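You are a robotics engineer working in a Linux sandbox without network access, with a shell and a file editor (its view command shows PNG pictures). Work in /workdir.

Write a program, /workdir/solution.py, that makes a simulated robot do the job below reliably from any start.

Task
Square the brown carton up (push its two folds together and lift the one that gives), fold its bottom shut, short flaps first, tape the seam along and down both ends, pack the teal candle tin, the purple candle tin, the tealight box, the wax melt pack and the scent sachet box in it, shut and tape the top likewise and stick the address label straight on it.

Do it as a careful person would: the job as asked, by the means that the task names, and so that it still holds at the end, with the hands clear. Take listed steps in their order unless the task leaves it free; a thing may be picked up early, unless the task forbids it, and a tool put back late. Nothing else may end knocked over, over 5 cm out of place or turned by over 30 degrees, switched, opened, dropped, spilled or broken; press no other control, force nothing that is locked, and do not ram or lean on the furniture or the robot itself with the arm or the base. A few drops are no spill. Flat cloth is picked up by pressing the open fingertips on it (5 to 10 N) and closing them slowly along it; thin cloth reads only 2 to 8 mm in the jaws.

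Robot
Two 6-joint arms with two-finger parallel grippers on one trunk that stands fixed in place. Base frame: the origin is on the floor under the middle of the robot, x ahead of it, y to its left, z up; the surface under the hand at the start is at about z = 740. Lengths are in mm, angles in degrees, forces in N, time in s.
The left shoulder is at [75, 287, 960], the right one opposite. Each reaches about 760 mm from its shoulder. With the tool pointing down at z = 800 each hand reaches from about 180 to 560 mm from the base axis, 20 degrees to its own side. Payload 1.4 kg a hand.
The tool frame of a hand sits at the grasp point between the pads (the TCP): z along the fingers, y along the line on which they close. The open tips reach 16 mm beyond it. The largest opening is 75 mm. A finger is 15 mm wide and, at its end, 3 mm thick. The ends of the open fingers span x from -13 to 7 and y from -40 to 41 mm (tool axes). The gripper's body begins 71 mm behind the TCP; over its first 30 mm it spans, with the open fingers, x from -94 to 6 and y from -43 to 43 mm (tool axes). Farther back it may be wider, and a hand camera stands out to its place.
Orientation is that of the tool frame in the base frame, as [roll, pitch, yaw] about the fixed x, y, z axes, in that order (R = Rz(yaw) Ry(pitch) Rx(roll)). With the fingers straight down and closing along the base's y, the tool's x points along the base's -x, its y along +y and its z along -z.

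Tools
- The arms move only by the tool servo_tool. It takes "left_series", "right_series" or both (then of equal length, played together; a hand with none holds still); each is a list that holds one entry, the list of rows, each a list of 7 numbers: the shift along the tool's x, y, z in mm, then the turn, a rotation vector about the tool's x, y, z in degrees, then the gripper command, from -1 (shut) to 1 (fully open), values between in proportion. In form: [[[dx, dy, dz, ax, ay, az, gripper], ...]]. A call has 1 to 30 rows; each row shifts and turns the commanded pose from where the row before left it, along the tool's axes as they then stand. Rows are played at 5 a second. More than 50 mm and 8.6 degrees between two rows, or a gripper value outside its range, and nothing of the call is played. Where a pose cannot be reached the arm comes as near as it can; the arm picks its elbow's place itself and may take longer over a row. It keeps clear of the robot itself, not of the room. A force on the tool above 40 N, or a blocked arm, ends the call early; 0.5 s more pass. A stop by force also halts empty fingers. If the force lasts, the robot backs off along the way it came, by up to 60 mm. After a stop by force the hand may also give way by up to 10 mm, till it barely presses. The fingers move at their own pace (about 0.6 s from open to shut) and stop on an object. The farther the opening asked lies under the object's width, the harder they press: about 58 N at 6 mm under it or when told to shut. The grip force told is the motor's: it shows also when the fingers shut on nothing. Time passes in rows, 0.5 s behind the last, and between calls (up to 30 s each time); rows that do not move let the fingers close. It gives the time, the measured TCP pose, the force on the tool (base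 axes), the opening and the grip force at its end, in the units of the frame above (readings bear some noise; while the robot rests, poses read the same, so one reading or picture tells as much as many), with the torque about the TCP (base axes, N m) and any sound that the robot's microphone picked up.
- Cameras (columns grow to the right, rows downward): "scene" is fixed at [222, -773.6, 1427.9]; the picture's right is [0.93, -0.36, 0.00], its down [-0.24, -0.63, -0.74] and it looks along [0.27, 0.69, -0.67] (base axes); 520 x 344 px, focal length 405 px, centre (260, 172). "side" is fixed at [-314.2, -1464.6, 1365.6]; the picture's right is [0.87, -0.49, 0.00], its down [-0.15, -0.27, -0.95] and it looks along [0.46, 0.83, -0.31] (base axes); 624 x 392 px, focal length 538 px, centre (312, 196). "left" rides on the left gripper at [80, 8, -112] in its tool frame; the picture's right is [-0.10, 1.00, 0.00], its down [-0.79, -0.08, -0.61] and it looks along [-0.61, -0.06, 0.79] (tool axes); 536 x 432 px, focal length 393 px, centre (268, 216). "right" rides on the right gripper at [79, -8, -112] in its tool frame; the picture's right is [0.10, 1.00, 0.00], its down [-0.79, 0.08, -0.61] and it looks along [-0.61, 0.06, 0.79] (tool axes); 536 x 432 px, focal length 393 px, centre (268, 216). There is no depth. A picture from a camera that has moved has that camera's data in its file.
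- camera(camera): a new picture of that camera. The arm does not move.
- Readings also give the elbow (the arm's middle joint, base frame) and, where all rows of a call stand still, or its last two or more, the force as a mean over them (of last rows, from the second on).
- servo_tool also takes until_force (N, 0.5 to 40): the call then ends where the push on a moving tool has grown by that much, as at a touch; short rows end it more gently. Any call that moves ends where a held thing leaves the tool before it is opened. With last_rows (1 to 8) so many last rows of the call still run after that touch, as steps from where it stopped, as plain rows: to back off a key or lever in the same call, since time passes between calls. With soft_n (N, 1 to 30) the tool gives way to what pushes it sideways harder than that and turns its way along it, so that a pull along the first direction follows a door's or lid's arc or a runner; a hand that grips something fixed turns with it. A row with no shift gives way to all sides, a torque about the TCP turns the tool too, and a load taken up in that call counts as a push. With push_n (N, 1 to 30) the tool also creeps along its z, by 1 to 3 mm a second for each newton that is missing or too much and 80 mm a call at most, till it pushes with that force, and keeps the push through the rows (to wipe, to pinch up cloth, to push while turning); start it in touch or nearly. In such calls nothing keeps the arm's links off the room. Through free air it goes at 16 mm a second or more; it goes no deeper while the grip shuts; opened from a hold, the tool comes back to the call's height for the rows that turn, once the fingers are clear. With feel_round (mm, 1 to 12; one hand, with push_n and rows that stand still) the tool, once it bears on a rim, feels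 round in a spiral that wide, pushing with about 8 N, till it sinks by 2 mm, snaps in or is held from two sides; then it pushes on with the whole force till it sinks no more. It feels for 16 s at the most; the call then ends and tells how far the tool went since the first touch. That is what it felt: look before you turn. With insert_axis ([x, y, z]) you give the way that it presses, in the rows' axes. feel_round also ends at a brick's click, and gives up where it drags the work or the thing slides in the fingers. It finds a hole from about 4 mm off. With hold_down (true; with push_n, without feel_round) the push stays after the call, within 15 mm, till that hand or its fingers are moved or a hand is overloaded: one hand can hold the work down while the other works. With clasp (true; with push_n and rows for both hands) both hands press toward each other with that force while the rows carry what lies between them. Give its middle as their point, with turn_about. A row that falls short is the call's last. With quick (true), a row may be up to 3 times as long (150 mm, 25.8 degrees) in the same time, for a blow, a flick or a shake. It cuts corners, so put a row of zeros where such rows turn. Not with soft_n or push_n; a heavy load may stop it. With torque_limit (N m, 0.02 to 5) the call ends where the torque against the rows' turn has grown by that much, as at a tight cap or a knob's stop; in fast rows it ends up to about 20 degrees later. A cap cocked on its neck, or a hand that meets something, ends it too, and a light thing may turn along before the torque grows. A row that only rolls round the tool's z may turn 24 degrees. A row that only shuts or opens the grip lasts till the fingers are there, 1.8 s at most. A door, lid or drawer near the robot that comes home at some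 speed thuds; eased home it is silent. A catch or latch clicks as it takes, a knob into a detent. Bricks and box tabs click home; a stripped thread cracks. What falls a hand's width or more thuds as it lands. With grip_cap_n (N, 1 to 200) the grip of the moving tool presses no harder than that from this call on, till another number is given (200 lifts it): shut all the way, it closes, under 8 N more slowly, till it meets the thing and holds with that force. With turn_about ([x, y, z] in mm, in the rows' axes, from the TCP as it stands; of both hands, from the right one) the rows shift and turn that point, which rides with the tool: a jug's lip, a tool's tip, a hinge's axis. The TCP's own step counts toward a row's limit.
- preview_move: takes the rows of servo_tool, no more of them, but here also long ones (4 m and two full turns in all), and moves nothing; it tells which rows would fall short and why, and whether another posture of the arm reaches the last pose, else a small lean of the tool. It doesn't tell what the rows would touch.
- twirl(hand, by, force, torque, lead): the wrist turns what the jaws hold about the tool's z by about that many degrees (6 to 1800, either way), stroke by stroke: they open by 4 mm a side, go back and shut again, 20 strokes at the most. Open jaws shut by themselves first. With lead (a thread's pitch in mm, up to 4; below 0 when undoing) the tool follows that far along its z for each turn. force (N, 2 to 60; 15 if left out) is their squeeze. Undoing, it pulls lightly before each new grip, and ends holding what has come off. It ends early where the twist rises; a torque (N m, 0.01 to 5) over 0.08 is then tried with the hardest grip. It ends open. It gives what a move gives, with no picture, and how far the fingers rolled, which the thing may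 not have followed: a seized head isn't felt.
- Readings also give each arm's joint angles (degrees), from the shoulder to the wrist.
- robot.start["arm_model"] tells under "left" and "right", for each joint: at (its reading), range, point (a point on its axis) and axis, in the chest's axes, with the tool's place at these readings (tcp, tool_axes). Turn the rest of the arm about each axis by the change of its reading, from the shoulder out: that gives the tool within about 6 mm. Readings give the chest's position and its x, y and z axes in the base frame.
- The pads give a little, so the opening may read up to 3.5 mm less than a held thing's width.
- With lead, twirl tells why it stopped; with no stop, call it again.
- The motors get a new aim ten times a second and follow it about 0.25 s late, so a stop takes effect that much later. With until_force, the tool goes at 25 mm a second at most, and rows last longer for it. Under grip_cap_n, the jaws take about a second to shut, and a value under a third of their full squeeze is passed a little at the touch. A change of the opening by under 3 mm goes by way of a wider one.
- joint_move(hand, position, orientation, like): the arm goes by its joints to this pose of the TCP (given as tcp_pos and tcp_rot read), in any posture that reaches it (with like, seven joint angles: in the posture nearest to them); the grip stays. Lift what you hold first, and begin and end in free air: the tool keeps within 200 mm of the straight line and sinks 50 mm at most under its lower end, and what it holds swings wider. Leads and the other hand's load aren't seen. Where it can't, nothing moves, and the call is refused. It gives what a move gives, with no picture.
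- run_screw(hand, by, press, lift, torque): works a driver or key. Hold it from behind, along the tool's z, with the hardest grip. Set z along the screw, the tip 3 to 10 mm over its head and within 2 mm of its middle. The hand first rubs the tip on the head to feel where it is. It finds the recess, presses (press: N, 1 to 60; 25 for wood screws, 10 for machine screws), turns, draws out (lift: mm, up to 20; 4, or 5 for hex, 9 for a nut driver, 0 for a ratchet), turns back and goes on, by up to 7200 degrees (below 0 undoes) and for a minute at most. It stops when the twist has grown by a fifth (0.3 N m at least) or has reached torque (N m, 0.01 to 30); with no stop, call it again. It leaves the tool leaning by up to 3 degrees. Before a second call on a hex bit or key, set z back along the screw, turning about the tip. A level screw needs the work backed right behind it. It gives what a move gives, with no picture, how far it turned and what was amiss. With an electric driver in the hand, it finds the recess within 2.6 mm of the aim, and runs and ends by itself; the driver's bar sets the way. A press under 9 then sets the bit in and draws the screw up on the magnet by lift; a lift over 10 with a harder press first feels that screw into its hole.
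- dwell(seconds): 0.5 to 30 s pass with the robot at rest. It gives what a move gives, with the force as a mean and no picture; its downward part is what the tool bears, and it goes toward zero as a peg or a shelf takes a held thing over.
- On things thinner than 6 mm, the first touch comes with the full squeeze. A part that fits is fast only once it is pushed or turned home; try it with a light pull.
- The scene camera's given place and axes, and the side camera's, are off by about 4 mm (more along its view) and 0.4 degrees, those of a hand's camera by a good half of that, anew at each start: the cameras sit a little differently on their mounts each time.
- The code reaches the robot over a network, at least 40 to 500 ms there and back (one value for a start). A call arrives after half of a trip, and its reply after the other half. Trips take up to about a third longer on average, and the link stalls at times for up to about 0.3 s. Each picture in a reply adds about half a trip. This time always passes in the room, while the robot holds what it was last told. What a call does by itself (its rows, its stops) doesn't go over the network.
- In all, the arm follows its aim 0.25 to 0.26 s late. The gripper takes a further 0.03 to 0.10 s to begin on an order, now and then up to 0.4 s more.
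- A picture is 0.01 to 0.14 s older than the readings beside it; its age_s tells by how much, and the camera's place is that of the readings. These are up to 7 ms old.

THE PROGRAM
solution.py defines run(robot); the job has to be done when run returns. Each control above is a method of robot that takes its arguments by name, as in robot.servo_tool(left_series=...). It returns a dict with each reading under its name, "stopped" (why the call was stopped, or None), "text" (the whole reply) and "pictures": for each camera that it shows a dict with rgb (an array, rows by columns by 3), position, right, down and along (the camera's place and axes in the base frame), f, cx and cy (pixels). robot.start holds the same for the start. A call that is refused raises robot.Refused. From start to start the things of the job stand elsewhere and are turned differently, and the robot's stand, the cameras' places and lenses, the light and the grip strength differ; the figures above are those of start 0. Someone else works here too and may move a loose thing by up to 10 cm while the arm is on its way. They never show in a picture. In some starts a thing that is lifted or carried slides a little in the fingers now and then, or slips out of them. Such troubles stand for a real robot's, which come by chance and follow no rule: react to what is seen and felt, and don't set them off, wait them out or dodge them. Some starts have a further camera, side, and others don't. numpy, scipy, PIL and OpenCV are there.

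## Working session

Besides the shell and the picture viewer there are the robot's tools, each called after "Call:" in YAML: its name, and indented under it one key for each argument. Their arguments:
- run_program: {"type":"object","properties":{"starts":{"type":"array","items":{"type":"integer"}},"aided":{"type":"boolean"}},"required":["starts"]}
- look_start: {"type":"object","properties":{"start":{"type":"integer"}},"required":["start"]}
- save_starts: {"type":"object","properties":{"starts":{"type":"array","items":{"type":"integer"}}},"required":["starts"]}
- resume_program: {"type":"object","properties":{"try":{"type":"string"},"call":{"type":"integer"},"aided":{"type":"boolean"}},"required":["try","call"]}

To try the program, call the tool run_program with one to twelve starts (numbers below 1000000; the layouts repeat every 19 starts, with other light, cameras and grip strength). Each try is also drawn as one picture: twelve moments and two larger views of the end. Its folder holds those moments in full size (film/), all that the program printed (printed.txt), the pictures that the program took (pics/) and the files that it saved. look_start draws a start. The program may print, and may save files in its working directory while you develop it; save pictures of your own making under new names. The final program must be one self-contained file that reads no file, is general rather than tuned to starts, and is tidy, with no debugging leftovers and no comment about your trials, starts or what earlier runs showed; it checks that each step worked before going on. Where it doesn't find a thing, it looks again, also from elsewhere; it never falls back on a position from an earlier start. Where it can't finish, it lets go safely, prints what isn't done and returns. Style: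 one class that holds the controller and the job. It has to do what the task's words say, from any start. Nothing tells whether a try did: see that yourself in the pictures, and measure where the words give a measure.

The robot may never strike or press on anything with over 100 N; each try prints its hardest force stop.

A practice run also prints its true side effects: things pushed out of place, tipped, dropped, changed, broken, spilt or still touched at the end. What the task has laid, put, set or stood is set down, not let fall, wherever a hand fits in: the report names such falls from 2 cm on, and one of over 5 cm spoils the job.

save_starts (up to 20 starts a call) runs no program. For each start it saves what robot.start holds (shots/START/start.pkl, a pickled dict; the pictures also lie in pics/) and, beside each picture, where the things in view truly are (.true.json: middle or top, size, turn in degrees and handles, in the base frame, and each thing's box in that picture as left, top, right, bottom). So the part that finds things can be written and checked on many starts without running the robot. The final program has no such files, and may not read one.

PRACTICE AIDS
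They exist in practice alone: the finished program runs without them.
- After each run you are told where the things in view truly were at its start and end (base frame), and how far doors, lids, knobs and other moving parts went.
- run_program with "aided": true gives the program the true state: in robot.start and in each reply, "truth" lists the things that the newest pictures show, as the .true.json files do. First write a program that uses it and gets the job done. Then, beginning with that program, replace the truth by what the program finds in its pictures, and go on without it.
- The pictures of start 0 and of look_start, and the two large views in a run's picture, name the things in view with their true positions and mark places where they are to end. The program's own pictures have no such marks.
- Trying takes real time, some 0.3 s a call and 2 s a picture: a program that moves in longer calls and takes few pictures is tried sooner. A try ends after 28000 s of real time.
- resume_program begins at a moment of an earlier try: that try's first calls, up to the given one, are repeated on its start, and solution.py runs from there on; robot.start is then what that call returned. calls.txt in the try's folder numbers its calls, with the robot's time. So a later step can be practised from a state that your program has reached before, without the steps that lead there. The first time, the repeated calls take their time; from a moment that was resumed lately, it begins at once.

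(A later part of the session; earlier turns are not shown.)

Call:
resume_program:
  try: "092_start2"
  call: 113
  aided: true

```text
start 2: the program crashed; ended at 203 s after 0 calls; force stops 0; side effects: none; picture: runs/095_start2/film.png
truly, at the start (base frame, mm): candle tin middle [361.0, 0.0, 759.0], turned -98.0 degrees; brown carton inside top [278.0, -225.0, 818.0], turned -90.0 degrees; candle tin middle [392.0, 83.0, 759.0], turned 67.0 degrees; tealight box middle [497.0, -110.0, 758.0], turned -101.0 degrees; wax melt pack middle [379.0, 208.0, 752.0], turned -154.0 degrees; scent sachet box middle [230.0, 93.0, 751.0], turned 160.0 degrees; address label middle [466.0, 10.0, 815.0], turned -90.0 degrees; brown carton back wall middle [323.0, -375.0, 751.0], turned to 178.0 degrees (shut 90.0, open 0.0); brown carton back top flap middle [412.0, -375.0, 751.0], turned to 0.0 degrees (shut 90.0, open 0.0); brown carton right wall middle [323.0, -405.0, 744.0], turned to 2.0 degrees (shut 90.0, open 0.0); brown carton left wall middle [323.0, -195.0, 748.0], turned to 2.0 degrees (shut 90.0, open 0.0); brown carton back bottom flap middle [234.0, -375.0, 751.0], turned to 0.0 degrees (shut 90.0, open 0.0); brown carton front top flap middle [412.0, -225.0, 742.0], turned to 0.0 degrees (shut 90.0, open 0.0); brown carton right top flap middle [408.0, -405.0, 744.0], turned to -0.0 degrees (shut 90.0, open 0.0); brown carton left top flap middle [408.0, -195.0, 748.0], turned to 0.0 degrees (shut 90.0, open 0.0); brown carton right bottom flap middle [238.0, -405.0, 744.0], turned to -0.0 degrees (shut 90.0, open 0.0)
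truly, at the end (base frame, mm): candle tin middle [320.0, 86.0, 759.0], turned -129.0 degrees; brown carton inside top [311.0, -211.0, 818.0], turned -86.0 degrees; candle tin middle [392.0, 83.0, 759.0], turned 67.0 degrees; tealight box middle [272.0, -56.0, 758.0], turned -108.0 degrees; wax melt pack middle [379.0, 208.0, 752.0], turned -154.0 degrees; scent sachet box middle [230.0, 93.0, 751.0], turned 160.0 degrees; address label middle [466.0, 10.0, 815.0], turned -90.0 degrees; brown carton right bottom flap middle [283.0, -393.0, 744.0], turned to 0.0 degrees (shut 90.0, open 0.0); brown carton back bottom flap middle [277.0, -363.0, 751.0], turned to 0.0 degrees (shut 90.0, open 0.0); red tape gun middle [357.0, -626.0, 769.0], turned 10.0 degrees; brown carton right wall middle [367.0, -388.0, 744.0], turned to 2.0 degrees (shut 90.0, open 0.0); brown carton back wall middle [365.0, -358.0, 751.0], turned to 178.0 degrees (shut 90.0, open 0.0); brown carton front bottom flap middle [267.0, -214.0, 742.0], turned to 0.0 degrees (shut 90.0, open 0.0); brown carton right top flap middle [452.0, -382.0, 744.0], turned to 0.0 degrees (shut 90.0, open 0.0)
truly, parts that move: brown carton back wall turns from 90 (shut) to 0 (open) degrees: 178 at the start, 178 to 178 on the way, 178 at the end; brown carton back top flap turns from 90 (shut) to 0 (open) degrees: 0 at the start, 0 to 0 on the way, 0 at the end; brown carton right wall turns from 90 (shut) to 0 (open) degrees: 2 at the start, 2 to 2 on the way, 2 at the end; brown carton left wall turns from 90 (shut) to 0 (open) degrees: 2 at the start, 2 to 2 on the way, 2 at the end; brown carton back bottom flap turns from 90 (shut) to 0 (open) degrees: 0 at the start, 0 to 0 on the way, 0 at the end; brown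 carton front top flap turns from 90 (shut) to 0 (open) degrees: 0 at the start, 0 to 0 on the way, 0 at the end; brown carton right top flap turns from 90 (shut) to 0 (open) degrees: -0 at the start, -0 to -0 on the way, 0 at the end; brown carton left top flap turns from 90 (shut) to 0 (open) degrees: 0 at the start, 0 to 0 on the way, 0 at the end
Traceback (most recent call last):
  File "solution.py", line 6
    sys.path.insert(0,"/workdir/tools"); from sq import *
                                                        ^
SyntaxError: import * only allowed at module level
```

```bash
cd /workdir && tail -12 runs/095*/log.txt | cut -c1-150
```

```text
tail: cannot open 'runs/095*/log.txt' for reading: No such file or directory
```

```bash
cd /workdir; wc -l src/*.py tools/*; cat src/a_head.py
```

```text
    322 src/a_head.py
    290 src/a_sight.py
    306 src/b_motion.py
    214 src/c_survey.py
    231 src/d_goods.py
    339 src/e_square.py
    323 src/f_carton.py
    106 src/g_label.py
     77 src/h_job.py
      0 tools/__pycache__
      2 tools/build.sh
     42 tools/cal.py
     46 tools/cal2.py
     38 tools/cal3.py
     19 tools/cal4.py
     23 tools/col.py
     11 tools/crop.py
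     15 tools/dry.py
      5 tools/ed.py
      3 tools/f.sh
     22 tools/fake.py
     15 tools/fitk.py
     14 tools/flipik.py
      5 tools/full.py
      3 tools/g.sh
     17 tools/gunik.py
     18 tools/gunik2.py
     10 tools/guns.py
     23 tools/hull.py
     16 tools/hull2.py
     16 tools/kin0.py
      3 tools/l.sh
      2 tools/last.sh
     23 tools/lay.py
      3 tools/logs.sh
     20 tools/map.py
     16 tools/meet.py
     15 tools/mont.py
     10 tools/p.sh
     11 tools/pics.py
     22 tools/plans.py
     16 tools/plot.py
      8 tools/r.sh
     22 tools/rect.py
      4 tools/s.sh
     28 tools/slots.py
     39 tools/sq.py
     22 tools/sv.py
     28 tools/sv2.py
     14 tools/sv3.py
     11 tools/t.py
     15 tools/tab.py
     21 tools/tm.py
      9 tools/tp.sh
      3 tools/v.sh
     15 tools/vw.py
      4 tools/w.sh
     49 tools/whole.py
     25 tools/work.py
     38 tools/work2.py
   3067 total
"""Squares a flat carton, shuts and tapes its bottom, packs it, shuts and tapes its top and labels it.

Lengths are in mm, angles in degrees and forces in N, in the robot's base frame.
A pose is a pair (position, rotation matrix).
"""
from types import SimpleNamespace

import cv2
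import numpy as np
from scipy import ndimage
from scipy.spatial import cKDTree
from scipy.spatial.transform import Rotation

HANDS = ('left', 'right')
SIDE = {'left': 1, 'right': -1}
OTHER = {'left': 'right', 'right': 'left'}
TABLE = 740.0
UP = np.array([0.0, 0.0, 1.0])

# The arms
JOINT_LOW = np.array([-148, -88, 14, -88, 2, -118.0])
JOINT_HIGH = np.array([173, 118, 160, 88, 178, 118.0])
STIFFNESS = np.array([340, 370, 350, 17, 13, 10.0])      # N m / rad
LEVER = np.array([7, 7, 6, 4, 3, 2.0])                   # about how far a degree moves the hand
ARM_GAP = 12.0                                           # the arms let each other come no nearer
BODY = [((35, 0, 835), (125, 435, 25)), ((-50, 0, 1300), (30, 30, 450)),     # boxes: centre and half size
        ((60, 300, 900), (45, 45, 50)), ((60, -300, 900), (45, 45, 50))]
ARM_SPREAD = [0.4, 0.8, 1.0, 2, 2, 3, 0.6, 0.6, 1.5, 2, 2, 2]     # how far joints and tool are apt to be off
SCENE_SPREAD = [0.4, 0.4, 0.4, 4, 4, 8]
FLANGE = np.array([[0, 0, 1.0], [0, 1, 0], [-1, 0, 0]])
DOWN = np.diag([-1.0, 1, -1])
TIP = 16.0                                               # fingertips beyond the TCP
OPEN = 75.0
CAMERA = np.array([80.0, 0, -112])                       # a hand's camera, in tool axes
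SIGHT = np.array([-0.47, 0, 0.88])                       # and the line of sight that is freest of the fingers

# Balls that fill a hand, in tool axes: x, y, z, radius. A finger's y counts from its pad.
FINGER = np.array([[-3, 1, 11, 5], [-5, 2, 0, 6], [-6, 3, -14, 7], [-21, 2, -14, 6],
                   [-6, 6, -30, 9], [-27, 5, -30, 9], [-45, 4, -37, 6], [-7, 12, -53, 13],
                   [-33, 12, -53, 13], [-60, 11, -55, 11], [-85, 10, -60, 10.0]])
PALM = np.array([[x, y, -80, 12] for x in (-83, -57, -31, -6) for y in (-33, 0, 33)]
                + [[-44, 0, z, 30] for z in (-110, -140, -170)]
                + [[x, 0, -123, 7] for x in (10, 35, 60)] + [[92, 0, -120, 19.0]])
BEHIND = 42                                              # the last balls of a hull, behind the fingers' ends

# How the left and the right hand may stand when their fingertips push: yaw, pitch and roll
STANCES = [(-110, -20, 90), (-25, 10, 60), (-60, -15, 50), (-90, 0, 110), (-25, 10, 60), (-50, 15, 60)]

# The carton: half its length and width between the creases, a wall's height and a flap's length
HALF_LONG, HALF_WIDE, WALL, FLAP, CARD = 106.8, 76.7, 101.0, 76.0, 3.0
# The angles through which its right wall is led to square it
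OPENING = np.array([0, 0, 20, 30, 45, 60, 70, 80, 90, 100, 105, 112, 115, 125, 135, 145, 120, 100, 80.0])
# Its forms: the span across it, the height of its walls and how far the long flaps on top of them are folded
TUBE, UPENDED, LYING, UPRIGHT = (253, 153, 90), (153, 177, 0), (180, 153, 90), (153, 104, 0)

# The tape gun, in its own axes (x from handle to nose, z off its side plate)
ROLLER = np.array([138, -52, 0.0])
GUN_GRIP = np.array([-42.0, -17, 0])
GUN_CENTRE = np.array([15.0, -5, 0])
GUN_HEIGHT = 29.0                                        # of its axes, when it lies on the table
GUN_WEIGHT = 3.5
GUN_BALLS = np.array([[*spot, z, 22.0] for z in (-8, 8) for spot in
                      ((73, 8), (54, 41), (16, 41), (-3, 8), (16, -25), (54, -25), (100, -25), (138, -45))]
                     + [[x, -17, 0, 18] for x in (-45, -75, -105, -140)])
# The way of its roller once the tape holds the flaps: along the seam, over the creases, and the gun's lean
TAPING = np.array([(50, 14, 12), (0, 14, 35), (-45, 14, 58), (-85, 14, 68), (-125, 0, 68), (-120, -75, 68),
                   (-120, -75, 30)])

LABEL_HEIGHT = 75.0                                      # over the table, on its feeder

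# Hue, saturation and brightness, where the table is grey with a brightness of 1
COLOURS = {'teal': ((160, 190), (0.28, 1), (0.15, 9)), 'purple': ((260, 325), (0.17, 1), (0.12, 9)),
           'yellow': ((35, 56), (0.42, 1), (0.25, 9)), 'pink': ((-18, 15), (0.14, 0.5), (0.45, 9)),
           'green': ((95, 152), (0.12, 0.6), (0.3, 9)), 'red': ((-10, 14), (0.36, 1), (0.2, 9)),
           'brown': ((21, 37), (0.26, 1), (0.2, 9)), 'tape': ((18, 35), (0.56, 1), (0.2, 9)),
           'white': ((0, 360), (0, 0.2), (1.2, 9)), 'black': ((0, 360), (0, 0.35), (0, 0.62))}
GLOSSY = ('teal', 'purple')


class Failed(Exception):
    """A step could not be done."""


class Slipped(Exception):
    """What a hand should hold is not in it."""


def turn(axis, angle):
    """Rotation matrices about the x (0), y (1) or z (2) axis."""
    angle = np.radians(np.asarray(angle, float))
    i, j = (axis + 1) % 3, (axis + 2) % 3
    matrix = np.zeros(angle.shape + (3, 3))
    matrix[..., axis, axis] = 1
    matrix[..., i, i] = matrix[..., j, j] = np.cos(angle)
    matrix[..., j, i] = np.sin(angle)
    matrix[..., i, j] = -np.sin(angle)
    return matrix


def rx(angle):
    return turn(0, angle)


def ry(angle):
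    return turn(1, angle)


def rz(angle):
    return turn(2, angle)


def vec(*values):
    return np.array(values, float)


def sin(angle):
    return np.sin(np.radians(angle))


def cos(angle):
    return np.cos(np.radians(angle))


def wrap(angle, period=360.0):
    return (angle + period / 2) % period - period / 2


def capped(vector, length):
    return vector * length / max(length, np.linalg.norm(vector))


def points(x, y, z):
    return np.stack(np.broadcast_arrays(x, y, z), -1).astype(float)


def within(place, x, y, z):
    """Points on or over the table, given in the axes of a place: x, y and yaw."""
    return points(place[0] + x * cos(place[2]) - y * sin(place[2]),
                  place[1] + x * sin(place[2]) + y * cos(place[2]), TABLE + z)


def area(xs, ys, z):
    """The x, y and z of points that fill a rectangle."""
    x, y = np.meshgrid(*[np.linspace(*ends, int(np.ptp(ends) / 30) + 2) for ends in (xs, ys)])
    return np.array([x.ravel(), y.ravel(), np.full(x.size, z)])


def filled(rows, count):
    """Rows of numbers with count steps from each to the next."""
    rows = np.array(rows, float)
    stops = np.linspace(0, len(rows) - 1, (len(rows) - 1) * count + 1)
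    return np.array([np.interp(stops, np.arange(len(rows)), column) for column in rows.T]).T


def grid(liked, ranges, count=9):
    """A liked place, followed by places that fill the ranges of x, y and yaw."""
    places = np.array(np.meshgrid(*[np.linspace(*ends, count) for ends in ranges])).reshape(3, -1).T
    return np.vstack([np.clip(liked, *np.transpose(ranges)), places])


def cramped(place):
    """Whether a carton that is squared at this place lies too near the robot to be stood up from there."""
    return place[0] < 360 + 2.5 * (place[2] + 90)


def heading(vector):
    return np.degrees(np.arctan2(vector[..., 1], vector[..., 0]))


def tool(yaw, pitch=0.0, roll=0.0):
    """The tool pointing down; pitch leans the fingers toward the heading yaw, roll to its left."""
    return rz(yaw) @ ry(-np.asarray(pitch, float)) @ rx(roll) @ DOWN


def at_tip(point, rot):
    """The pose that has its fingertips at this point."""
    return point - TIP * rot[..., 2], rot


def shifted(pose, offset):
    return pose[0] + offset, pose[1]


def spelled(make, numbers):
    """For each hand, the list of poses that a maker of paths gives for these numbers."""
    return {hand: list(zip(pos[0], np.broadcast_to(rot[0], pos[0].shape + (3,))))
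            for hand, (pos, rot) in make(*numbers[:, None, None]).items()}


def blend(start, end, share):
    step = Rotation.from_matrix(start[1].T @ end[1]).as_rotvec()
    return start[0] + (end[0] - start[0]) * share, start[1] @ Rotation.from_rotvec(step * share).as_matrix()


def apart(first, second):
    """The distance and the angle between two poses."""
    return (np.linalg.norm(first[0] - second[0]),
            np.degrees(Rotation.from_matrix(first[1].T @ second[1]).magnitude()))


def forward(hand, joints):
    """The tool's pose, and the places of shoulder, elbow, the two wrist joints and the wrist's motor."""
    joints = np.asarray(joints, float)
    side = SIDE[hand]
    rot = rz(-side * joints[..., 0])
    shoulder = vec(60, 300 * side, 960) + rot @ vec(20, 0, 0)
    rot = rot @ ry(joints[..., 1])
    elbow = shoulder + rot @ vec(0, 0, 264)
    rot = rot @ ry(joints[..., 2] - 90)
    wrist = elbow + rot @ vec(245, 0, 60)
    rot = rot @ ry(joints[..., 3])
    knuckle = wrist + rot @ vec(74, 0, 0)
    motor = knuckle + rot @ vec(0, 0, 60)
    rot = rot @ rz(side * (joints[..., 4] - 90)) @ rx(-side * joints[..., 5])
    return (knuckle + rot @ vec(166.3, 0, -44), rot @ FLANGE), (shoulder, elbow, wrist, knuckle, motor)


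def inverse(hand, pose):
    """The joint angles of a pose or of many; nan where the arm is too short."""
    pos, rot = pose
    side = SIDE[hand]
    knuckle = pos - 166.3 * rot[..., 2] - 44 * rot[..., 0] - vec(60, 300 * side, 960)
    swing = heading(knuckle)
    rest = rz(-swing) @ rot @ FLANGE.T
    yaw = np.degrees(np.arcsin(np.clip(rest[..., 1, 0], -1, 1)))
    pitch = wrap(np.degrees(np.arctan2(-rest[..., 2, 0], rest[..., 0, 0])) - 90) + 90
    rest = np.swapaxes(ry(pitch) @ rz(yaw), -1, -2) @ rest
    roll = np.degrees(np.arctan2(rest[..., 2, 1], rest[..., 1, 1]))
    out = np.hypot(knuckle[..., 0], knuckle[..., 1]) - 20 - 74 * cos(pitch)
    rise = knuckle[..., 2] + 74 * sin(pitch)
    forearm = np.hypot(245, 60)
    with np.errstate(invalid='ignore'):
        bend = np.arccos((out ** 2 + rise ** 2 - 264 ** 2 - forearm ** 2) / (2 * 264 * forearm))
    lift = np.degrees(np.arctan2(out, rise) - np.arctan2(forearm * np.sin(bend), 264 + forearm * np.cos(bend)))
    elbow = np.degrees(bend + np.arctan2(60, 245))
    return np.stack([-side * swing, lift, elbow, pitch - lift - elbow + 90, 90 + side * yaw, -side * roll], -1)


def slack(joints):
    """How far the nearest joint is from its end; a nearly stretched elbow counts by the reach that is left."""
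    reach = 250 * (1 - cos((joints[..., 2] - JOINT_LOW[2]) / 2)) - 2
    return np.nan_to_num(np.minimum(np.minimum(joints - JOINT_LOW, JOINT_HIGH - joints).min(-1), reach), nan=-99.0)


def stretch(hand, pose):
    """About how far a pose has the wrist from the shoulder."""
    return np.linalg.norm(pose[0] - pose[1] @ vec(44, 0, 230) - vec(60, 300 * SIDE[hand], 960), axis=-1)


def levers(hand, joints, point):
    """How far a point that rides with the tool moves with each joint, in m / rad."""
    (pos, rot), _ = forward(hand, joints + np.degrees(1e-4) * np.eye(7, 6))
    moved = pos + rot @ (rot[6].T @ (point - pos[6]))
    return (moved[:6] - point) / 0.1


def loaded(hand, pose, *loads):
    """The aim at which the soft arm rests at this pose while it exerts the (point, force) loads."""
    joints = inverse(hand, pose)
    if slack(joints) < -20:
        return pose
    torque = sum(levers(hand, joints, point) @ force for point, force in loads)
    return forward(hand, np.clip(joints + np.degrees(torque / STIFFNESS), JOINT_LOW + 1, JOINT_HIGH - 1))[0]


def tip_of(pose):
    return pose[0] + TIP * pose[1][..., 2]


def pushing(hand, pose, force):
    """The aim for pushing with the fingertips."""
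    return loaded(hand, pose, (tip_of(pose), force))


def hull(hand, joints, width=0.0, held=None):
    """Centres and radii of the balls that fill an arm, its hand and what that holds."""
    (pos, rot), (shoulder, elbow, wrist, knuckle, motor) = forward(hand, joints)
    finger = FINGER + vec(0, width / 2, 0, 0)
    fingers = np.stack([finger, finger * vec(1, -1, 1, 1)], 1).reshape(-1, 4)
    balls = np.vstack(([] if held is None else [held]) + [fingers, PALM])
    centres = pos[..., None, :] + balls[:, :3] @ np.swapaxes(rot, -1, -2)
    links = [motor, (knuckle + wrist) / 2] + [wrist + (elbow - wrist) * k / 5 for k in range(6)]
    links += [(elbow + shoulder) / 2]
    return (np.float32(np.concatenate([centres, np.stack(links, -2)], -2)),
            np.float32(np.concatenate([balls[:, 3], [34, 36, 38, 38, 38, 42, 52, 60, 52]])))


def block(centre, rot, half):
    """A box that the hands keep clear of; centre and rot may differ from moment to moment."""
    return np.float32(centre)[..., None, :], np.float32(rot), np.float32(half)


def clearance(centres, radii, blocks):
    """The least distance between balls and boxes."""
    least = np.full(centres.shape[:-2], 999.0)
    for centre, rot, half in blocks:
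        x, y, z = np.moveaxis(np.abs((centres - centre) @ rot) - half, -1, 0)
        distance = np.sqrt(np.maximum(x, 0) ** 2 + np.maximum(y, 0) ** 2 + np.maximum(z, 0) ** 2)
        distance += np.minimum(np.maximum(np.maximum(x, y), z), 0)
        least = np.minimum(least, (distance - radii).min(-1))
    return least


def spacing(first, second):
    """The least distance between two hulls."""
    (a, ra), (b, rb) = first, second
    square = (a ** 2).sum(-1)[..., None] + (b ** 2).sum(-1)[..., None, :] - 2 * a @ np.swapaxes(b, -1, -2)
    return (np.sqrt(np.maximum(square, 0)) - ra[:, None] - rb).min((-1, -2))


def standing_blocks(place, top, short=0.0, long=0.0):
    """The walls of a standing carton and its upper flaps, which are folded in by these angles."""
    blocks = []
    for side, out, half, angle, drop in ((0, HALF_LONG, HALF_WIDE, short, 4), (90, HALF_WIDE, HALF_LONG, long, 0)):
        for outward, folded in zip(rz([place[2] + side + 180, place[2] + side]),
                                   angle if isinstance(angle, tuple) else (angle, angle)):
            foot = within(place, 0, 0, 0) + out * outward[:, 0]
            height = top - drop
            flap = outward @ ry(-np.asarray(folded))
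            blocks += [block(foot + UP * height / 2, outward, (2, half, height / 2)),
                       block(foot + UP * height + flap[..., 2] * FLAP / 2, flap, (2, half, FLAP / 2))]
    return blockswc: tools/__pycache__: Is a directory
```

```bash
cd /workdir; cat src/b_motion.py
```

```text
def gun_rotation(trail, lean):
    """The gun nose down, its nose leaning by this much toward the heading that it leaves the tape at."""
    return rz(trail) @ rx(90) @ rz(np.asarray(lean, float) - 90)


class Packer:
    """The controller and the job."""

    def __init__(self, robot):
        self.robot = robot
        self.state = robot.start
        self.error = {'left': np.zeros(12), 'right': np.zeros(12), 'scene': np.zeros(6)}
        self.command = {hand: self.reading(hand) for hand in HANDS}
        self.aim = dict(self.command)
        self.sag = {hand: np.zeros(3) for hand in HANDS}
        self.weight = dict.fromkeys(HANDS)
        self.grip = {hand: OPEN if self.width(hand) > OPEN - 5 else 0.0 for hand in HANDS}
        self.held = dict.fromkeys(HANDS)
        self.holding = set()
        self.gun_home = None
        self.grey = {}
        self.places = {}
        self.shapes = dict(SHAPES)
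        self.random = np.random.default_rng(1)
        self.blocks = {'table': [block((500, 0, TABLE - 50), np.eye(3), (700, 1200, 50))],
                       'robot': [block(centre, np.eye(3), half) for centre, half in BODY]}

    # Readings

    def reading(self, hand):
        rot = Rotation.from_euler('xyz', self.state[hand + '_tcp_rot'], degrees=True).as_matrix()
        return vec(*self.state[hand + '_tcp_pos']), rot

    def pose(self, hand):
        return true_pose(hand, self.reading(hand), self.error[hand])

    def lag(self, hand):
        return tip_of(self.aim[hand]) - self.tip(hand)

    def tip(self, hand):
        return tip_of(self.pose(hand))

    def width(self, hand):
        return self.state[hand + '_grip_width']

    def joints(self, hand):
        return inverse(hand, self.pose(hand))

    def told(self, hand, joints):
        """What an arm's joints read in a posture; the robot keeps to its limits by these."""
        error = self.error[hand]
        return inverse(hand, corrected(forward(hand, joints)[0], -error[6:])) - error[:6]

    def slack(self, hand, joints):
        """How far the nearest joint is from its end, or the hand's camera from its own upper arm."""
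        (pos, rot), (shoulder, elbow, *_) = forward(hand, np.nan_to_num(joints))
        gaps = [np.linalg.norm(pos + rot @ CAMERA - shoulder - share * (elbow - shoulder), axis=-1)
                for share in (0, 0.25, 0.5)]
        return np.minimum(slack(self.told(hand, joints)), (np.min(gaps, 0) - 70) / 3)

    def force(self, hand):
        return vec(*self.state.get(hand + '_mean force', self.state[hand + '_wrist_force']))

    def effort(self, hand):
        """The push of the fingertips, told from how far they stay behind their aim."""
        lever = levers(hand, self.joints(hand), self.tip(hand))
        give = 1000 * lever.T @ (lever / STIFFNESS[:, None])
        return np.linalg.solve(give, self.lag(hand))

    # Motion

    def order(self, hand, aim):
        """What to tell a soft arm so that it comes to rest at its aim."""
        if self.weight[hand] is not None:
            aim = loaded(hand, aim, (aim[0] + aim[1] @ self.weight[hand], GUN_WEIGHT * UP))
        return read_pose(hand, (aim[0] + self.sag[hand], aim[1]), self.error[hand])

    def play(self, paths, step=40.0, rest=0, **options):
        """Moves the hands together through their lists of aims. Returns why they stopped short, or None."""
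        dense = {hand: [self.command[hand]] for hand in paths}
        for goals in zip(*paths.values()):
            goals = [self.order(hand, goal) for hand, goal in zip(paths, goals)]
            gaps = np.array([apart(dense[hand][-1], goal) for hand, goal in zip(paths, goals)])
            count = max(1, int(np.ceil((gaps / (step, min(8.0, step / 3))).max())))
            for hand, goal in zip(paths, goals):
                start = dense[hand][-1]
                dense[hand] += [blend(start, goal, (k + 1) / count) for k in range(count)]
        self.aim.update({hand: path[-1] for hand, path in paths.items()})
        rows = {}
        for hand, poses in dense.items():
            poses += poses[-1:] * rest
            rows[hand] = [[*(a[1].T @ (b[0] - a[0])).tolist(),
                           *Rotation.from_matrix(a[1].T @ b[1]).as_rotvec(degrees=True).tolist(),
                           float(2 * self.grip[hand] / OPEN - 1)] for a, b in zip(poses, poses[1:])]
        count = len(next(iter(rows.values())))
        for first in range(0, count, 30):
            self.state = self.robot.servo_tool(
                **{hand + '_series': [rows[hand][first:first + 30]] for hand in rows}, **options)
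            self.command.update({hand: dense[hand][min(first + 30, count)] for hand in paths})
            short = [hand for hand in paths if any(key.startswith(hand + ' hand out') for key in self.state)]
            for hand in HANDS if self.state['stopped'] else short:
                self.command[hand] = self.reading(hand)
            if self.state['stopped'] or short:
                self.aim.update({hand: self.pose(hand) for hand in (HANDS if self.state['stopped'] else paths)})
            if any(self.held[hand] is not None and self.width(hand) < 5 for hand in HANDS):
                raise Slipped
            if self.state['stopped'] or short:
                return self.state['stopped'] or 'out of reach'
        return None

    def move(self, hand, *poses, **options):
        return self.play({hand: poses}, **options)

    def shift(self, hand, offset, **options):
        return self.move(hand, shifted(self.aim[hand], offset), **options)

    def follow(self, paths, limit, press=0):
        """Leads fingertips along poses against what resists them, with up to this force. Returns their lag.

        With press, they bear down with that force instead of keeping their height.
        """
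        ways = vec(1, 1, not press)
        for goals in zip(*paths.values()):
            for _ in range(3):
                self.play({hand: [pushing(hand, goal, capped(ways * self.effort(hand), limit) - press * UP)]
                           for hand, goal in zip(paths, goals)}, step=10)
                lag = max(np.linalg.norm(ways * (tip_of(goal) - self.tip(hand))) for hand, goal in zip(paths, goals))
                if lag < 5:
                    break
        return lag

    def feel(self, steps, count, give):
        """Moves hands by their steps until their fingertips stay behind by give. Returns where they met something."""
        lags = {hand: [] for hand in steps}
        met = {}
        for _ in range(count):
            moving = [hand for hand in steps if hand not in met]
            stopped = self.play({hand: [shifted(self.aim[hand], steps[hand])] for hand in moving})
            for hand in moving:
                way = steps[hand] / np.linalg.norm(steps[hand])
                lags[hand].append(self.lag(hand) @ way)
                behind = lags[hand][-1] - min(lags[hand])
                if stopped or behind > give:
                    met[hand] = self.tip(hand) - 0.45 * behind * way
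                    self.sag[hand] += np.clip(min(lags[hand]), -3, 3) * way
                elif behind < 1.5:
                    self.sag[hand] += 0.7 * (self.lag(hand) - lags[hand][-1] * way)
            if len(met) == len(steps):
                return met
        return None

    def wait(self, seconds):
        self.state = self.robot.dwell(seconds=seconds)

    def set_grip(self, hand, width, **options):
        self.grip[hand] = width
        self.move(hand, self.aim[hand], **options)

    def free(self, hand):
        """Takes the push off a hand and lifts it off what it touches."""
        pose = self.pose(hand)
        if apart(self.aim[hand], pose)[0] > 8 or self.room(hand, self.joints(hand)) < 10:
            self.move(hand, pose, shifted(pose, 50 * UP), step=15)

    def obstacles(self, *ignored):
        return [item for name, items in self.blocks.items() if name not in ignored for item in items]

    def hull(self, hand, joints, width=None):
        return hull(hand, joints, self.grip[hand] if width is None else width, self.held[hand])

    def gap(self, postures, width=None):
        """How much nearer the arms may come from these postures; an arm that has none stays as it is."""
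        hulls = [self.hull(hand, self.told(hand, postures[hand]), width) if hand in postures
                 else self.hull(hand, self.told(hand, self.joints(hand))) for hand in HANDS]
        return np.nan_to_num(spacing(*hulls)) - ARM_GAP

    def room(self, hand, joints):
        """For each posture, how far the arm stays from things, from the other arm and from its joints' ends."""
        return np.fmin.reduce([clearance(*self.hull(hand, joints), self.obstacles()), 4 * self.slack(hand, joints),
                               self.gap({hand: joints})])

    def route(self, hand, start, goal):
        """Joint postures that lead from start to goal clear of everything."""
        def line(first, second):
            count = int(np.abs((second - first) * LEVER).sum() / 15) + 2
            return first + (second - first) * np.linspace(0, 1, count)[:, None]

        def free(first, second):
            path = line(first, second)
            needed = np.minimum.reduce([np.full(len(path), wanted)] + [
                have - 2 + 0.15 * np.abs((path - end) * LEVER).sum(-1) for end, have in ends])
            return (self.room(hand, path) >= needed).all()

        ends = [(end, self.room(hand, end)) for end in (start, goal)]
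        for wanted in (30.0, 15.0, 6.0):
            if free(start, goal):
                return line(start, goal)
            trees = [[[start]], [[goal]]]
            for attempt in range(250):
                grown, other = trees[attempt % 2], trees[1 - attempt % 2]
                branch = grown[self.random.integers(len(grown))]
                pos, rot = forward(hand, branch[-1])[0]
                node = inverse(hand, (pos + self.random.normal((0, 0, 50), 50), rot))
                if slack(node) < 3 or attempt % 3 == 2:
                    node = branch[-1] + self.random.normal(0, (15, 12, 12, 25, 25, 30))
                if not free(branch[-1], node):
                    continue
                grown.append(branch + [node])
                for twig in sorted(other, key=lambda twig: np.abs((twig[-1] - node) * LEVER).sum())[:2]:
                    if free(node, twig[-1]):
                        nodes = (branch + [node] + twig[::-1])[::1 if attempt % 2 == 0 else -1]
                        path = []
                        while len(nodes) > 1:
                            far = next(k for k in range(len(nodes) - 1, 0, -1)
                                       if k == 1 or free(nodes[0], nodes[k]))
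                            path.append(line(nodes[0], nodes[far]))
                            nodes = nodes[far:]
                        return np.vstack(path)
        raise Failed(f'the {hand} hand finds no free way')

    def travel(self, hand, goal, step=40.0):
        """Takes a hand through free air to a pose."""
        target = inverse(hand, goal)
        if self.slack(hand, target) < 0:
            raise Failed(f'the {hand} hand cannot reach where it has to go')
        for _ in range(3):
            start = inverse(hand, self.aim[hand])
            path = self.route(hand, start if slack(start) > 0 else self.joints(hand), target)
            poses = [self.aim[hand]]
            dense = list(zip(*forward(hand, path)[0]))
            for pose, following in zip(dense, dense[1:]):
                distance, angle = apart(poses[-1], following)
                if distance > step or angle > min(8.0, step / 3):
                    poses.append(pose)
            if not self.move(hand, *poses[1:], goal, step=step):
                self.sag[hand] = capped(self.sag[hand] + self.lag(hand), 10)
                return
        raise Failed(f'the {hand} hand was stopped on its way')

    def rate(self, paths, solid, touched, width):
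        """Marks for alternative paths, given for each hand as poses [alternative, moment].

        A mark of 1 means room enough; below 0 something is in the way. There are marks for the joints' ends,
        for the blocks and for the other arm. The fingers' ends may meet the touched blocks.
        """
        joints = {hand: inverse(hand, path) for hand, path in paths.items()}
        marks = [np.fmax(self.slack(hand, joints[hand]) / 12, -2 - stretch(hand, paths[hand]) / 200).min(-1)
                 for hand in paths]
        reach = np.min(marks, 0)
        able = reach > -1.5
        joints = {hand: angles[able] for hand, angles in joints.items()}
        rooms = [np.minimum(clearance(centres, radii, solid) / 15,
                            clearance(centres[..., -BEHIND:, :], radii[-BEHIND:], touched) / 10)
                 for centres, radii in (self.hull(hand, angles, width) for hand, angles in joints.items())]
        if len(self.holding | set(paths)) == 2:
            rooms.append(self.gap(joints, width) / 15)
        for room in rooms:
            marks.append(reach.copy())
            marks[-1][able] = room.min(-1)
        return np.minimum(marks, 1)

    def plan(self, make, ranges, solid, touched=(), width=None):
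        """Searches for the numbers with which make gives the paths that have the most room.

        Each range is (lowest, liked, highest). Returns the numbers and their lowest mark.
        """
        low, liked, high = np.array(ranges, float).T
        best = None
        for _ in range(3):
            numbers = np.vstack([liked, self.random.triangular(low, liked, high, (400, len(low)))])
            elite, scores = np.zeros((0, len(low))), np.zeros((0, 2))
            for attempt in range(20):
                marks = self.rate(make(*numbers.T[..., None]), solid, touched, width)
                cost = (((numbers - liked) / (high - low)) ** 2).sum(-1) * (1 if attempt < 4 else 0.4)
                scores = np.vstack([scores, np.stack([marks.min(0) + 0.3 * marks.sum(0) - cost, marks.min(0)], -1)])
                order = np.argsort(-scores[:, 0])[:24]
                elite, scores = np.vstack([elite, numbers])[order], scores[order]
                if attempt >= 3 and scores[0, 1] > 0.9:
                    break
                first, second, third = elite[self.random.integers(len(elite), size=(3, 90))]
                numbers = first + 0.7 * (second - third) + self.random.normal(0, 0.02, first.shape) * (high - low)
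                numbers = np.clip(numbers, low, high)
            if best is None or scores[0, 1] > best[1]:
                best = elite[0], scores[0, 1]
            if best[1] > 0.45 or len(low) < 5:
                break
        return best

    def gather(self, poses, width=0.0):
        """Takes one hand or both through free air to their poses."""
        if width is not None:
            self.grip.update(dict.fromkeys(poses, width))
        for hand in set(HANDS) - set(poses) - self.holding:
            self.park(hand)
        for hand in sorted(poses, key=lambda hand: -self.room(hand, inverse(hand, poses[hand]))):
            self.travel(hand, poses[hand])

    def settle(self, hand, goal, **options):
        """Moves a hand to a pose in free air and makes up for what it stays short of it."""
        self.move(hand, goal, **options)
        for _ in range(2):
            if np.linalg.norm(self.lag(hand)) > 1.5:
                self.sag[hand] = capped(self.sag[hand] + self.lag(hand), 12)
                self.move(hand, goal)
```

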